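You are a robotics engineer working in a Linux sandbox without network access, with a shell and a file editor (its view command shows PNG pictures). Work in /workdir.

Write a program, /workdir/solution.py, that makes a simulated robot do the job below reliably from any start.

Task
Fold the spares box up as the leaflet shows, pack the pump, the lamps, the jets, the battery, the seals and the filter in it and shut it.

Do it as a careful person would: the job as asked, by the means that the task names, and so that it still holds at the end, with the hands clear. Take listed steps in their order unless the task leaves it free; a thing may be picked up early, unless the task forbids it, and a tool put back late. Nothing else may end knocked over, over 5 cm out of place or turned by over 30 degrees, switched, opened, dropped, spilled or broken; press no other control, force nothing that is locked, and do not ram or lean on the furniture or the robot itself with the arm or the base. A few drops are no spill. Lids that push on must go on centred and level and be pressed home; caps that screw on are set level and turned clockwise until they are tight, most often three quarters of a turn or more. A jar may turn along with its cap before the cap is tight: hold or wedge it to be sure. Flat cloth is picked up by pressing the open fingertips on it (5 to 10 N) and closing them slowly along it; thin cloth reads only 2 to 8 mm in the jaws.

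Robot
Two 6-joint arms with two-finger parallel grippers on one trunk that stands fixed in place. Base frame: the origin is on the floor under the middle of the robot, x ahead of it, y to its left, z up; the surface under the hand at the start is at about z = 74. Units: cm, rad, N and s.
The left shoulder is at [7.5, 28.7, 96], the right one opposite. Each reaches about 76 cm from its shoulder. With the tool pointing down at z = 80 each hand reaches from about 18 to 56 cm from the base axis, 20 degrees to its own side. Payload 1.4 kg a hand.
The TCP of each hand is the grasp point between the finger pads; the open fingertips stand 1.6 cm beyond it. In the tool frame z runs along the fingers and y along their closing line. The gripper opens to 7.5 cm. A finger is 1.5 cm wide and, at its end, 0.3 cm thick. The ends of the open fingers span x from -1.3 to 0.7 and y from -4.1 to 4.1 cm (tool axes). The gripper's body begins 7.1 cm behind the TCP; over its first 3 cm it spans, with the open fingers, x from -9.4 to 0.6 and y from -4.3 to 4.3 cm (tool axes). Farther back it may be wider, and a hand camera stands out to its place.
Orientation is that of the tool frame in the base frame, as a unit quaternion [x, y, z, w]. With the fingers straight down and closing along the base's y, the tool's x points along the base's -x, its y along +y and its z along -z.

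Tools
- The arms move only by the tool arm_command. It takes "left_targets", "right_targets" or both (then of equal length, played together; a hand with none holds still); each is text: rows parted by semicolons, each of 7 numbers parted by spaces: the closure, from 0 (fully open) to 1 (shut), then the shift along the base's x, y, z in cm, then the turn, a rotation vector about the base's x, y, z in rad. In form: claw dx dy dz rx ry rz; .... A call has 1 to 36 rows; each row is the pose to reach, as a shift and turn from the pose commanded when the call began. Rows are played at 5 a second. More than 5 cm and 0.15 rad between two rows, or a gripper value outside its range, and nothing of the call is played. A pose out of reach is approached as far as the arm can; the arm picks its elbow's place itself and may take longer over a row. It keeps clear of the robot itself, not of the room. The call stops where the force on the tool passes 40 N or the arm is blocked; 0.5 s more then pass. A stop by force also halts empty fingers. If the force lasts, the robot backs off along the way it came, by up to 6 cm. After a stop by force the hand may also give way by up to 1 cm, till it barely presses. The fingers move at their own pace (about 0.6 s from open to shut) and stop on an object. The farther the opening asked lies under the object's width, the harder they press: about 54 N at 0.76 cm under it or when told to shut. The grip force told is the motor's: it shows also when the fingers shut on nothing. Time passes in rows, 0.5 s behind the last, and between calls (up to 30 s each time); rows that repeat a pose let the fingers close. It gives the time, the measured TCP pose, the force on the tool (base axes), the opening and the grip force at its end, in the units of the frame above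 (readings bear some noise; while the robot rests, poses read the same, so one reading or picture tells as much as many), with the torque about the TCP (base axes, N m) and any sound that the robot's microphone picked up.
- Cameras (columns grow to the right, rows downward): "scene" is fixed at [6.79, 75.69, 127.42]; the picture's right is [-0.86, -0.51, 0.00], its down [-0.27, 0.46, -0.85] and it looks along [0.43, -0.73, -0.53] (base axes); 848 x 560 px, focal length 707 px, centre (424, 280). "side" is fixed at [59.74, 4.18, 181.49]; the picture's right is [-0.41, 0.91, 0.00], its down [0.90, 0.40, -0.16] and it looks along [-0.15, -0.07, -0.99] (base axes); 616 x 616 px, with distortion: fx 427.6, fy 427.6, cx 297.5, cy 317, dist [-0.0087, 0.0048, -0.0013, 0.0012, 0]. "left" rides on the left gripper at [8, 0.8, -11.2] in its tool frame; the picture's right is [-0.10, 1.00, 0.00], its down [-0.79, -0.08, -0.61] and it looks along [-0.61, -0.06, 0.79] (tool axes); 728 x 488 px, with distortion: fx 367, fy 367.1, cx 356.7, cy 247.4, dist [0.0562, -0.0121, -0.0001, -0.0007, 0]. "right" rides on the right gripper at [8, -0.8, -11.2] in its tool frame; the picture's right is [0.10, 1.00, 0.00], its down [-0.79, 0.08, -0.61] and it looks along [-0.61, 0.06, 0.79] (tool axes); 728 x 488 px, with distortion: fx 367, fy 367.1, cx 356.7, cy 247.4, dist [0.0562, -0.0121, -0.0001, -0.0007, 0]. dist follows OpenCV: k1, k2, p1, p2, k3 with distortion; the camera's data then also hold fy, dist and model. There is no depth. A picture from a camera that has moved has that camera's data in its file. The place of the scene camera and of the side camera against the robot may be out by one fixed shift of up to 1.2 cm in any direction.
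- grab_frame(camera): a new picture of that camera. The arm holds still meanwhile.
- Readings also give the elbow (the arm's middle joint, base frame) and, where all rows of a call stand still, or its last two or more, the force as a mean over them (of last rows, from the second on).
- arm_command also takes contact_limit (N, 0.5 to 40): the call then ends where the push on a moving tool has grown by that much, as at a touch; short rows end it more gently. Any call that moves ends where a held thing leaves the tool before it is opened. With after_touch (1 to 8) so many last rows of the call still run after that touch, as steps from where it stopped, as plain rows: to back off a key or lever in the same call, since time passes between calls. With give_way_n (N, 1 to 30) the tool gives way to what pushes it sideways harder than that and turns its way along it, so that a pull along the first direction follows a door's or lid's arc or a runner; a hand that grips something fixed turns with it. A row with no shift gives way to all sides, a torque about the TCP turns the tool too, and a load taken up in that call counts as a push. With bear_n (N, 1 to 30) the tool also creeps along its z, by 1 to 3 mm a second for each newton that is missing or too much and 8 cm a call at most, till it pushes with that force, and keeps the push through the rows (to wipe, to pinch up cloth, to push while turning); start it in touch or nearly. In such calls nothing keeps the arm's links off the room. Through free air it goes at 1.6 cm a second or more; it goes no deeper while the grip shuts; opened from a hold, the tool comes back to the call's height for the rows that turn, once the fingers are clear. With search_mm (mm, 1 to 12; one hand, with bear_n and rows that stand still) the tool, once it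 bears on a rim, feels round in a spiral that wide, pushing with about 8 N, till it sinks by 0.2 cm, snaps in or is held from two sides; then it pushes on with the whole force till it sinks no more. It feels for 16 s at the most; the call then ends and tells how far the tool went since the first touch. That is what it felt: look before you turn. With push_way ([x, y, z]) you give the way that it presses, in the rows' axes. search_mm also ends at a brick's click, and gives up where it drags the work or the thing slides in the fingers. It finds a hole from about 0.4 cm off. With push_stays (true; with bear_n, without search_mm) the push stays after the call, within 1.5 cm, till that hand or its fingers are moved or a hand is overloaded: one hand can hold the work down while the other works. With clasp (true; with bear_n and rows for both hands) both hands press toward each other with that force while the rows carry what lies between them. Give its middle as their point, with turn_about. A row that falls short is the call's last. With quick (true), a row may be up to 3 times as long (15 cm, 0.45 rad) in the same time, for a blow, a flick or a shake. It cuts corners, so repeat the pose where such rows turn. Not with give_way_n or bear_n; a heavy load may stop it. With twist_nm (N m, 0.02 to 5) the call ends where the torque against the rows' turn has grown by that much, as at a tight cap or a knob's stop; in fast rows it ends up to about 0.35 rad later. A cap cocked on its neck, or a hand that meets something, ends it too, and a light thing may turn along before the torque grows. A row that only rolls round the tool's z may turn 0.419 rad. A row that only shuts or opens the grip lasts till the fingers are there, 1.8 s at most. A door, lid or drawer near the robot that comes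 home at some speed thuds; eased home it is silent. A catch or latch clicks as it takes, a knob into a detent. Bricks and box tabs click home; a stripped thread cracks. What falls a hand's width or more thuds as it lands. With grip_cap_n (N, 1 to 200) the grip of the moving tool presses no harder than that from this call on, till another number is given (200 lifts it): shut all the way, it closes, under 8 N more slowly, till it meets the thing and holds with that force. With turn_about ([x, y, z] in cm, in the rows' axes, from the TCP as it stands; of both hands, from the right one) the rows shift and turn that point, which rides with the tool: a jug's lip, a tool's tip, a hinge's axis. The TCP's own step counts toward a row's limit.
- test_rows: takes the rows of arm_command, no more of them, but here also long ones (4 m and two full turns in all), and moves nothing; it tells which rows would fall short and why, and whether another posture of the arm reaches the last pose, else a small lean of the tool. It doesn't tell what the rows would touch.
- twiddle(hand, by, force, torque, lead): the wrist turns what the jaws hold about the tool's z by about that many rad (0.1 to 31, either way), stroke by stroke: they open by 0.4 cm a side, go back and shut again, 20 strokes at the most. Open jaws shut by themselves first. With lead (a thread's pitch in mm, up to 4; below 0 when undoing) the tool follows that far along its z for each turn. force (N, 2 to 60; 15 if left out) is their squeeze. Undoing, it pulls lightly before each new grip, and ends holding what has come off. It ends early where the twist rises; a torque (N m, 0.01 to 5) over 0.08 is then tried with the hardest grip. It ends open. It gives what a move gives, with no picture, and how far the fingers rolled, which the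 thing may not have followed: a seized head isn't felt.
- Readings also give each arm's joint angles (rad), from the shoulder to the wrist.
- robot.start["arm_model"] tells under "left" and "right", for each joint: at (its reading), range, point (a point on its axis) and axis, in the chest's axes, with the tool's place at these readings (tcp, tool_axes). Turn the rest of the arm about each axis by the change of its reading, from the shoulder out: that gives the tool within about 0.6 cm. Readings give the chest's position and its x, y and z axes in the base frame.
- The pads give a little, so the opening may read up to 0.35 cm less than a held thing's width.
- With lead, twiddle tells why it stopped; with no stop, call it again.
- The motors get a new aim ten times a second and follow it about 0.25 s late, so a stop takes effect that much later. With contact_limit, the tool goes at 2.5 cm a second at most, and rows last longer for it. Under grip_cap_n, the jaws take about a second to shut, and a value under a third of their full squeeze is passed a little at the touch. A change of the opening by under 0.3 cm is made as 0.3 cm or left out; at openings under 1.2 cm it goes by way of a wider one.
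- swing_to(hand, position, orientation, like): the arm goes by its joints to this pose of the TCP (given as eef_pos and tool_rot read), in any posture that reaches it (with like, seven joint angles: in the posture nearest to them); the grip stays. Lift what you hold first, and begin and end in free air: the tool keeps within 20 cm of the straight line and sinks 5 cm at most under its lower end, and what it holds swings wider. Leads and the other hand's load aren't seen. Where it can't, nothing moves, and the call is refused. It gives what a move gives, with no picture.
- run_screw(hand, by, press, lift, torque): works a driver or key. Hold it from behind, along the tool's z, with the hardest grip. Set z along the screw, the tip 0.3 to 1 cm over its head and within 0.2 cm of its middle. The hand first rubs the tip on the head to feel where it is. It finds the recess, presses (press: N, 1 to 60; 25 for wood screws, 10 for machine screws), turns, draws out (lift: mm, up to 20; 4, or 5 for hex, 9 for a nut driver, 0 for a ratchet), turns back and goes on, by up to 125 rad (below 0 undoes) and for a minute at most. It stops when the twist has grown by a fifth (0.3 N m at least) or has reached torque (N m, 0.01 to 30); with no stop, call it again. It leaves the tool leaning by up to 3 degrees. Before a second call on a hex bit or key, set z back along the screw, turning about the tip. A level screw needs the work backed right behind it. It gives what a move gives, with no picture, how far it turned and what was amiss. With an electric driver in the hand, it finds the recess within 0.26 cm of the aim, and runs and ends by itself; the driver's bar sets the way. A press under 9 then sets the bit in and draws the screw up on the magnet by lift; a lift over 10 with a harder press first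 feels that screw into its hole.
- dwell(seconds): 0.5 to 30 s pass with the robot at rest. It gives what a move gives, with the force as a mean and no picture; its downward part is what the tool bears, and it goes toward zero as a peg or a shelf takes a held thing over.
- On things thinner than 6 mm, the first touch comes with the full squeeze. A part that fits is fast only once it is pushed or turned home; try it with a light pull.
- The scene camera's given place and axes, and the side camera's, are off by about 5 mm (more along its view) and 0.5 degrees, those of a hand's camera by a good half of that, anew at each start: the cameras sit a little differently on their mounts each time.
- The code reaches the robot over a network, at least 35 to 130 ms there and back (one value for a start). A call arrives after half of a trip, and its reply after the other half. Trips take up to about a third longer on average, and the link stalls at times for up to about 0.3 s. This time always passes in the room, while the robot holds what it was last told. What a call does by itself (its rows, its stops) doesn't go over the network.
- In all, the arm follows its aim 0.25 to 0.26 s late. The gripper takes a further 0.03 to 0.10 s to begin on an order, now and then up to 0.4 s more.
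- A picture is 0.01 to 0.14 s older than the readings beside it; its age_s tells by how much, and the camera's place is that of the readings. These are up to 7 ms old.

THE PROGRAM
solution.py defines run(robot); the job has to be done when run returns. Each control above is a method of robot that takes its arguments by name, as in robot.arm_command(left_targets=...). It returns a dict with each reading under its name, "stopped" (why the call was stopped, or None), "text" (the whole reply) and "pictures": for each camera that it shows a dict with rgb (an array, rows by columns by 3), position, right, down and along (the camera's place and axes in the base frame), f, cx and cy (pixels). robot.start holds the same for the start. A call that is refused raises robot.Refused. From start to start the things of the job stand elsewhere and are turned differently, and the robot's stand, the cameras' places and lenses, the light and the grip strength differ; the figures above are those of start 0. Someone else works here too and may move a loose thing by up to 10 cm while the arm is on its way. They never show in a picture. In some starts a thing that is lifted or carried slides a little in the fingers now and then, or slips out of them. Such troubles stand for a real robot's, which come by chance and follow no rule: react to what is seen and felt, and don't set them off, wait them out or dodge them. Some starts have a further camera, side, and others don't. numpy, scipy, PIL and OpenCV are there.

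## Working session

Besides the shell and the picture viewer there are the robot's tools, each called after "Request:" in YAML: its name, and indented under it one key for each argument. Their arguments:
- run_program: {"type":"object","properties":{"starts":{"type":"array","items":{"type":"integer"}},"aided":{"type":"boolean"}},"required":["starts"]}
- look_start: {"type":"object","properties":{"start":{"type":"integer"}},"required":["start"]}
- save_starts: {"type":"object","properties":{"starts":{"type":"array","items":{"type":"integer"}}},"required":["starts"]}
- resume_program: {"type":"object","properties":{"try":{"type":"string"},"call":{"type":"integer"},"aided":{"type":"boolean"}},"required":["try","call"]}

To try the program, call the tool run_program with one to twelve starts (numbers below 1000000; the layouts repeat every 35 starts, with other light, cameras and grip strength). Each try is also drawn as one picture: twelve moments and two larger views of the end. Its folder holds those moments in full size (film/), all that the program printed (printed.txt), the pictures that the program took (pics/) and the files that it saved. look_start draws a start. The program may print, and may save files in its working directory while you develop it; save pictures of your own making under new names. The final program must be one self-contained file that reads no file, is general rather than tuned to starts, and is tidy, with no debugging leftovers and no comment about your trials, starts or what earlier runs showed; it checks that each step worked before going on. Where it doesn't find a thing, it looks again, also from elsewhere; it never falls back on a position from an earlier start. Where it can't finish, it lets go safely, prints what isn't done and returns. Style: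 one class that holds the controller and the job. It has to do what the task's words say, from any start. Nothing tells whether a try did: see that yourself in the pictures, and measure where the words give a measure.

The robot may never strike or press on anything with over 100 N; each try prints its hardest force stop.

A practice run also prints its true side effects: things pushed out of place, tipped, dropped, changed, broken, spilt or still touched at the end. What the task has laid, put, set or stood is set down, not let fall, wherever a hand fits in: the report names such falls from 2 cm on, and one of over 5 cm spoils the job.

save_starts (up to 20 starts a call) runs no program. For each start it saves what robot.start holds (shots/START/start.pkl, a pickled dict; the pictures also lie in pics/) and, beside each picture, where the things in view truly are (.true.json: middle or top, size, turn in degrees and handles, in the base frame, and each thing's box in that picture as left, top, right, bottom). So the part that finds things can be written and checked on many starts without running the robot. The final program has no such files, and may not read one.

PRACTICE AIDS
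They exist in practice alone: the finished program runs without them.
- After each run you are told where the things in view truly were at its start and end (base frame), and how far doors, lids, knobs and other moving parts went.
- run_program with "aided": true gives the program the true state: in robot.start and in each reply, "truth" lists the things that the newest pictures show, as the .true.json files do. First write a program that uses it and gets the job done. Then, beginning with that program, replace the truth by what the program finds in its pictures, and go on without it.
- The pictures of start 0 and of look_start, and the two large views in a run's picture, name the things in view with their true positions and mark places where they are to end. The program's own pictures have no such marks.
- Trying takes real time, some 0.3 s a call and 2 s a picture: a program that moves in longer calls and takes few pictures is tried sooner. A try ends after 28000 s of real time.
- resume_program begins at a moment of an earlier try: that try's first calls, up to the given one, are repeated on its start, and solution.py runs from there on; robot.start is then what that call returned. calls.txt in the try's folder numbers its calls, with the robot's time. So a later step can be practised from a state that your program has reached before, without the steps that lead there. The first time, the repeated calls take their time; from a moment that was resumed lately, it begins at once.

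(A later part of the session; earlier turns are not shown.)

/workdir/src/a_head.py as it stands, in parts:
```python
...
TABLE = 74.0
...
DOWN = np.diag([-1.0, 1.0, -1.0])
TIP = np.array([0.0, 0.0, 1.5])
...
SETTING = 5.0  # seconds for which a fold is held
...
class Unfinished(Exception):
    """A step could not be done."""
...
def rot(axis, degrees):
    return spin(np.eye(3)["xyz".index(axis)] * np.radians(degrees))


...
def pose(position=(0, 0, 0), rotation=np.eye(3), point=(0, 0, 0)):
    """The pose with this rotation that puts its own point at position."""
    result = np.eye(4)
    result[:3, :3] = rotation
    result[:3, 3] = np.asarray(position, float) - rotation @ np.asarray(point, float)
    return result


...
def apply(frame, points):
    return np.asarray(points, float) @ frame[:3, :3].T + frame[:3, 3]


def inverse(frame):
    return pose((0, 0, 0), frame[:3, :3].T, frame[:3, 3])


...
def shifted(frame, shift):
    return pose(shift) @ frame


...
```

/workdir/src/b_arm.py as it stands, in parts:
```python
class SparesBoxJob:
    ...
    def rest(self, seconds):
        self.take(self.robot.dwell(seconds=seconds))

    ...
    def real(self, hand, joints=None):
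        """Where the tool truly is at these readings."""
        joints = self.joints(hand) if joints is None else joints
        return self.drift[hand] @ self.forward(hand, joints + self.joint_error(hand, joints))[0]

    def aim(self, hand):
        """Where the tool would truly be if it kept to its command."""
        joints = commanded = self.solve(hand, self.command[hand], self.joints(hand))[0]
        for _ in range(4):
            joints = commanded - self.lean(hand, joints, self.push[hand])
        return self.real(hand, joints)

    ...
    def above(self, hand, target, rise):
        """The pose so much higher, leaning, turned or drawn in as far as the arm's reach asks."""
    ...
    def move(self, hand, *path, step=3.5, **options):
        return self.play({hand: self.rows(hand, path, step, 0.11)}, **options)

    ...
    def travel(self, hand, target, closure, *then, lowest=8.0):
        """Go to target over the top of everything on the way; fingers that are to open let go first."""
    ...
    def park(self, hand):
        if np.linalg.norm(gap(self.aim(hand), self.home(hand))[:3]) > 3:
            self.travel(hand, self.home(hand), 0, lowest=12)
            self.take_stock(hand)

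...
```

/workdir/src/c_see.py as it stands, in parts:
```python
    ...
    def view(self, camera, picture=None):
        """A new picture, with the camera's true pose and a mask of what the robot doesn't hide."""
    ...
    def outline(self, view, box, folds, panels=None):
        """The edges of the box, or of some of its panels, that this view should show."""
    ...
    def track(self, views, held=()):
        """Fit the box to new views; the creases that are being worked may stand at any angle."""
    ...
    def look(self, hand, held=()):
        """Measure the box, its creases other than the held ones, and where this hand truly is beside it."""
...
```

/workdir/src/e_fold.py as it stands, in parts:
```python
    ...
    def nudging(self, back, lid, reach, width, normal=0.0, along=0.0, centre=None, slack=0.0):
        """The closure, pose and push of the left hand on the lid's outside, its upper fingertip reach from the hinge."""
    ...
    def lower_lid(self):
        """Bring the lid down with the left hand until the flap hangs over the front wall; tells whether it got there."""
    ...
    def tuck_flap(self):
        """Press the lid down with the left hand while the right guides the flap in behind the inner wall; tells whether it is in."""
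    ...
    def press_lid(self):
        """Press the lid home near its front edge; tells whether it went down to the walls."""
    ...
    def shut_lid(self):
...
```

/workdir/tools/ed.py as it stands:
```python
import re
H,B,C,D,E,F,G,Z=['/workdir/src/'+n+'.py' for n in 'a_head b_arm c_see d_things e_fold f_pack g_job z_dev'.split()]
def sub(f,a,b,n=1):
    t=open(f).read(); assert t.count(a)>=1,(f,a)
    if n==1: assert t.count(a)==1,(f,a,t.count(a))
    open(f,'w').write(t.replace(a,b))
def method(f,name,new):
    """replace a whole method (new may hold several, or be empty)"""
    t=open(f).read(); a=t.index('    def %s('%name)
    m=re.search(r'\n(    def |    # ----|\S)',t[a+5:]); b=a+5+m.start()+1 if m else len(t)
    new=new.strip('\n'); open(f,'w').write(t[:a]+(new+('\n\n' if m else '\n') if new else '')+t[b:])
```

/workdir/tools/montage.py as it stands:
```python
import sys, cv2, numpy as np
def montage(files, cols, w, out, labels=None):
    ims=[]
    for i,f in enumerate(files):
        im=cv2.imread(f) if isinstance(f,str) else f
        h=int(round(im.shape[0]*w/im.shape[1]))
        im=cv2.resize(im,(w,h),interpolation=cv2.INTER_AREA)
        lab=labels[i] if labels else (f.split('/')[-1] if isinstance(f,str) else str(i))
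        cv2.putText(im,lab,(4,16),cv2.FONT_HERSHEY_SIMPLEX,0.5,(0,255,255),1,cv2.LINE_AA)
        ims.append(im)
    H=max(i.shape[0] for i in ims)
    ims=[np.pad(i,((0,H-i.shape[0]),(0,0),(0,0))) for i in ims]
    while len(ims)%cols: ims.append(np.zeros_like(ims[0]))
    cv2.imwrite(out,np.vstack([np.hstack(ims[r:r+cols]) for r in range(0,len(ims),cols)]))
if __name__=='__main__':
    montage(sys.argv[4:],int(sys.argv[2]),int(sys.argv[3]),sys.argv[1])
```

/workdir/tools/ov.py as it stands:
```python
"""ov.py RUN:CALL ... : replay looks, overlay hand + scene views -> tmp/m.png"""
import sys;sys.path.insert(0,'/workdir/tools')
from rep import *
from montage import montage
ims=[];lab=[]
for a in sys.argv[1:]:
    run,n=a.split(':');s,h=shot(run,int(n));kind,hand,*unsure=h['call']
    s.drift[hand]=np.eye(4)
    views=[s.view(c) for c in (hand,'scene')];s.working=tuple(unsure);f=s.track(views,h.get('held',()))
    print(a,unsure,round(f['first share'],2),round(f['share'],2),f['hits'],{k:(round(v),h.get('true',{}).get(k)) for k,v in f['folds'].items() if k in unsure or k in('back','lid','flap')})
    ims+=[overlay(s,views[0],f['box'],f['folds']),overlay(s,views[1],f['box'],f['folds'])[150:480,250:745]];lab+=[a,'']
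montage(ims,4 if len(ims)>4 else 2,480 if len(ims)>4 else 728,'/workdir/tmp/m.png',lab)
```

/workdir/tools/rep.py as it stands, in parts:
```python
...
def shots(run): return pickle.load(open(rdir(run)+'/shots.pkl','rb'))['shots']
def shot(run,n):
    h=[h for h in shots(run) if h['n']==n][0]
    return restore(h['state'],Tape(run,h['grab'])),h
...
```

```bash
cd /workdir; cat runs/109_start14/dbg.txt | grep -v "tuck_flap:[0-9]* l " | sed 's/top=90(8.) //; s/inner=90(9.) //; s/front=.*//' | cut -c1-130 | head -60
```

```text
  687 look r (39.3,-0.5,-4) sh 1.00,0.84/164 dr 0.3,-0.2,-0.1 err 0.7,-0.5,-0.1 lid=63(62) 
    691 tuck_flap:1698 r -0.2,-9.8,12.3 lag 0.2,0.2,0.0 F 1,-0,-0 w 0.18 | lid=62 flap=59 back=90 
    696 tuck_flap:1700 r 0.2,-8.6,11.0 lag -0.2,0.1,-0.3 F -0,0,0 w 0.18 | lid=62 flap=59 back=90 
    698 tuck_flap:1703 r 0.1,-8.4,9.4 lag -0.1,0.2,-0.2 F 1,-0,1 w 0.18 | lid=65 flap=65 back=90 
    700 tuck_flap:1703 r 0.1,-7.4,8.5 lag -0.1,-0.0,-0.3 F -1,-3,1 w 0.18 | lid=66 flap=86 back=90 
    702 tuck_flap:1703 r 0.2,-6.0,8.3 lag -0.2,-0.2,-0.8 F 0,-4,1 w 0.18 | lid=73 flap=107 back=87 
    704 tuck_flap:1703 r 0.1,-5.9,7.2 lag -0.1,-0.5,-0.9 F -1,-5,2 w 0.18 | lid=77 flap=112 back=86 
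    706 tuck_flap:1703 r 0.2,-6.0,6.1 lag -0.2,-0.6,-0.8 F -0,-4,1 w 0.18 | lid=81 flap=111 back=87 
    708 tuck_flap:1703 r 0.2,-6.3,5.4 lag -0.2,-0.6,-1.0 F -0,-4,1 w 0.15 | lid=83 flap=107 back=87 
    710 tuck_flap:1706 r -0.1,-12.1,6.9 lag 0.1,-0.1,0.1 F -0,1,-0 w 0.18 | lid=85 flap=92 back=87 
  710 look r (39.3,-0.4,-4) sh 0.92,0.83/190 dr -0.1,-0.4,0.4 err 0.7,-0.4,-0.3 lid=83(85) flap=90(92) 
  715 look l (39.3,-0.5,-4) sh 0.70,0.76/246 dr -0.0,-0.5,-0.1 err 0.7,-0.5,-0.2 back=86(87) lid=87(86) 
 717 t=1175 lower_lid
 717 t=1175 push_back_up
  720 look r (39.2,-0.4,-4) sh 0.90,0.84/222 dr -0.0,-0.5,0.1 err 0.6,-0.4,-0.2 back=87(87) lid=86(86) 
  726 look l (39.3,-0.5,-4) sh 0.86,0.82/223 dr 0.1,-0.1,-0.0 err 0.7,-0.5,-0.2 back=87(87) lid=86(86) 
  735 look r (39.1,-1.6,-5) sh 0.92,0.83/230 dr -0.3,-0.4,0.5 err 0.6,-0.4,-0.5 lid=90(93) 
  738 look r (39.1,-2.5,-5) sh 0.91,0.84/250 dr -0.4,-0.5,0.6 err 0.7,-0.4,-0.5 lid=90(92) 
    742 tuck_flap:1698 r -0.0,-9.7,2.3 lag 0.0,0.0,-0.4 F 0,0,1 w 0.09 | lid=93 flap=88 back=90 
    745 tuck_flap:1700 r -0.1,-8.6,1.7 lag 0.1,0.9,0.2 F 2,-2,0 w 0.09 | lid=92 flap=88 back=90 
    747 tuck_flap:1703 r 0.1,-8.8,8.5 lag -0.1,0.5,0.8 F -1,-1,0 w 0.09 | lid=92 flap=88 back=90 
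    749 tuck_flap:1703 r -0.0,-7.1,8.2 lag 0.0,-0.4,-0.0 F -1,-0,1 w 0.09 | lid=92 flap=88 back=89 
    751 tuck_flap:1703 r 0.1,-4.9,8.6 lag -0.1,-1.3,-1.1 F -1,0,1 w 0.09 | lid=94 flap=86 back=88 
    753 tuck_flap:1703 r 0.2,-4.7,7.8 lag -0.2,-1.6,-1.5 F -0,-0,1 w 0.09 | lid=94 flap=86 back=88 
    755 tuck_flap:1703 r 0.1,-4.9,6.7 lag -0.1,-1.7,-1.5 F -0,1,0 w 0.09 | lid=94 flap=86 back=88 
    757 tuck_flap:1703 r -0.0,-5.4,5.7 lag 0.0,-1.6,-1.3 F 1,1,0 w 0.09 | lid=94 flap=86 back=88 
    759 tuck_flap:1706 r -0.0,-11.9,7.0 lag 0.0,-0.3,0.0 F 1,1,-1 w 0.09 | lid=94 flap=85 back=88 
  759 look r (39.1,-3.4,-5) sh 0.94,0.83/220 dr -0.0,-0.1,0.3 err 0.7,-0.4,-0.2 lid=89(94) flap=20(85) 
  764 look l (39.1,-3.5,-5) sh 0.79,0.80/302 dr -0.1,-0.4,-0.0 err 0.7,-0.5,-0.1 back=83(88) lid=101(95) flap=23(85) 
Traceback (most recent call last):
  File "solution.py", line 2159, in run
    s.exp()
    ~~~~~^^
  File "solution.py", line 2154, in exp
    s.shut_lid()
    ~~~~~~~~~~^^
  File "solution.py", line 1725, in shut_lid
    raise Unfinished("the lid's flap has lost its fold")
<run_path>.Unfinished: the lid's flap has lost its fold
```

```bash
cd /workdir; python3 - <<'EOF'
import sys;sys.path.insert(0,'/workdir/tools')
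from ed import *
method(E,'press_lid','''    def press_lid(self):
        """Press the lid home near its front edge; tells whether it went down to the walls."""
        spot = self.box @ pose((0, -5, 5.1), rot("x", 42) @ DOWN, TIP + (0, -0.3, 0.1))
        self.folds.update(back=88, lid=90, flap=85)
        self.travel("right", shifted(spot, (0, 0, 4)), 0.97)
        self.move("right", spot, (spot, (0, 0, -8)), step=1.2)
        self.rest(SETTING)
        home = apply(self.real("right"), TIP)[2] < TABLE + 6.2
        self.move("right", spot, shifted(spot, self.box[:3, :3] @ (0, -5, 6)), step=2)
        return home

    def leave_lid(self):
        """Take the hands off the lid, and tell how far it stays turned over: 180 degrees is shut."""
        self.park("right")
        there = self.aim("left")
        if there[2, 3] < TABLE + 20:
            self.move("left", there, shifted(there, (0, 0, 4)), self.above("left", shifted(there, 5 * self.box[:3, 1]), 16), step=2)
        self.rest(3)
        self.working = ("back",)
        self.look("left")
        return self.folds["back"] + self.folds["lid"]
''')
method(E,'shut_lid','''    def shut_lid(self):
        """Only a flap that is in keeps the lid down; one that is outside is not pressed, since it would lose its fold."""
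        for _ in range(4):
            if self.folds["flap"] < 40:
                raise Unfinished("the lid's flap has lost its fold")
            if self.lower_lid() and self.tuck_flap():
                self.move("left", *self.nudging(90, 90, 9, 7.3, 8, 0, 8), step=1)
            elif self.leave_lid() < 160:
                self.working = ("back", "flap")
                self.look("left")
                continue
            home = self.press_lid()
            if self.leave_lid() > 170 and self.folds["back"] > 78:
                if not home:
                    print("The lid is down, but something under it keeps it from going quite home.")
                return
            self.folds["flap"] = 59
        raise Unfinished("the lid doesn't stay shut")
''')
EOF
cat > tmp/l3.py <<'EOF'
"""re-fit every look of a batch with the present code; compare with truth"""
import sys;sys.path.insert(0,'/workdir/tools')
from rep import *
from multiprocessing import Pool
import importlib
old={}
exec(''.join(open(f).read() for f in sorted(glob.glob('/workdir/old/ctx14a/[a-h]_*.py'))),old)
def one(job):
    run,n=job;out=[]
    for cls in (old['SparesBoxJob'],SparesBoxJob):
        s,h=shot(run,n);s.__class__=cls
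        kind,hand,*unsure=h['call'];s.drift[hand]=np.eye(4)
        views=[s.view(c) for c in (hand,'scene')]
        told=views[0]['pose'];s.working=tuple(unsure);f=s.track(views)
        dr=views[0]['pose']@inverse(told);tip=apply(s.real(hand),TIP)
        t=h.get('true',{});F=f['folds']
        out.append(dict(share=f['share'],first=f['first share'],hits=f['hits'],tip=apply(inverse(f['box']),apply(dr,tip)),
            err={k:F[k]-t[k] for k in t if k not in s.locked},work=unsure))
    return run,n,out
jobs=[(f'102.{st}',h['n']) for st in (15,31,2,5,7,32) for h in shots(f'102.{st}') if h['call'][0]=='look']
with Pool(2) as p: R=p.map(one,jobs)
pickle.dump(R,open('/workdir/tmp/l3.pkl','wb'))
for k in (0,1):
    sh=np.array([r[2][k]['share'] for r in R]);e=np.array([abs(v) for r in R for v in r[2][k]['err'].values()])
    w=np.array([abs(v) for r in R for n,v in r[2][k]['err'].items() if n in r[2][k]['work']])
    print(len(R),'share',np.percentile(sh,[1,5,25,50]),'fold err',np.percentile(e,[50,90,99]),'working',np.percentile(w,[50,90,99]), 'min hits',sorted(r[2][k]['hits'] for r in R)[:6])
d=np.array([r[2][1]['tip']-r[2][0]['tip'] for r in R]);print('tip change',d.mean(0),d.std(0))
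for r,x in zip(R,d):
    a,b=r[2]
    bad={k:(round(a['err'][k]),round(v)) for k,v in b['err'].items() if abs(v-a['err'][k])>4}
    if np.linalg.norm(x)>0.4 or bad: print(r[0],r[1],b['work'],x.round(1),f"{a['share']:.2f}>{b['share']:.2f}",bad)
EOF
time python3 tmp/l3.py
```

```text
435 share [0.57 0.65 0.78 0.85] fold err [ 0.71  3.3  12.07] working [ 0.91  7.12 13.5 ] min hits [np.int64(79), np.int64(80), np.int64(80), np.int64(136), np.int64(141), np.int64(149)]
435 share [0.61 0.72 0.81 0.87] fold err [ 0.72  3.19 11.06] working [ 0.89  7.31 13.62] min hits [np.int64(48), np.int64(71), np.int64(82), np.int64(131), np.int64(140), np.int64(143)]
tip change [0. 0. 0.] [0.06 0.08 0.06]
102.15 357 ['front'] [-0.  -0.1  0.1] 0.90>0.88 {'top': (-9, 14), 'inner': (-34, -3)}
102.15 391 ['front'] [-0.  -0.1  0.1] 0.90>0.94 {'top': (-13, -2), 'inner': (-26, -10)}
102.15 410 [('back ear', 1)] [-0.2 -0.   0.4] 0.80>0.79 {}
102.31 290 ['front'] [-0.3 -0.7  0.3] 0.79>0.91 {'front': (4, -4), 'top': (-4, 3), 'inner': (-15, -10)}
102.31 317 [('back ear', -1)] [ 0.  -0.  -0.1] 0.65>0.72 {('back ear', -1): (-3, 8)}
102.31 327 [('back ear', 1)] [-0.2 -0.1  0.3] 0.74>0.75 {('back ear', 1): (3, 14)}
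102.31 403 [('wing', 1)] [ 0.5 -0.5  0.3] 0.80>0.89 {}
102.31 413 [('wing', 1)] [ 0.5 -0.3  0.3] 0.82>0.88 {('wing', 1): (-4, 1)}
102.31 671 ['back'] [-0.1 -0.4 -0.1] 0.62>0.84 {'back': (12, 2), 'lid': (-14, -5)}
102.2 264 ['front'] [0. 0. 0.] 0.80>0.83 {'front': (-5, 0), 'top': (5, 0), 'inner': (6, 0)}
102.2 301 ['front'] [-0.1 -0.   0. ] 0.87>0.92 {'top': (-14, -3), 'inner': (-27, -9)}
102.2 690 ['back'] [0.1 0.5 0.2] 0.77>0.85 {}
102.5 204 [('side', -1)] [0.4 0.  0.4] 0.84>0.87 {}
102.5 387 [('wing', -1)] [0.  0.5 0.1] 0.88>0.96 {}
102.7 147 [('side', 1)] [ 0.4 -0.   0.3] 0.94>0.96 {}
102.7 660 ['back'] [ 0.   0.1 -0.2] 0.62>0.87 {'lid': (-11, -3), 'back': (7, 0)}
102.32 436 [('back ear', 1)] [-0.3 -0.   0.3] 0.77>0.80 {}
102.32 591 [('wing', -1)] [ 0.1  0.2 -0.1] 0.71>0.74 {('wing', -1): (-4, 13)}
102.32 599 [('wing', -1)] [-0.   0.4  0. ] 0.64>0.77 {}
102.32 896 ['lid'] [-0.2  0.3 -0.3] 0.65>0.78 {}
102.32 917 ['back'] [-0.1  0.2  0.3] 0.73>0.88 {}
real	4m36.274s
user	8m47.443s
sys	0m5.840s
```

```bash
cd /workdir; python3 tools/build.py -
```

```text
2154 lines
```

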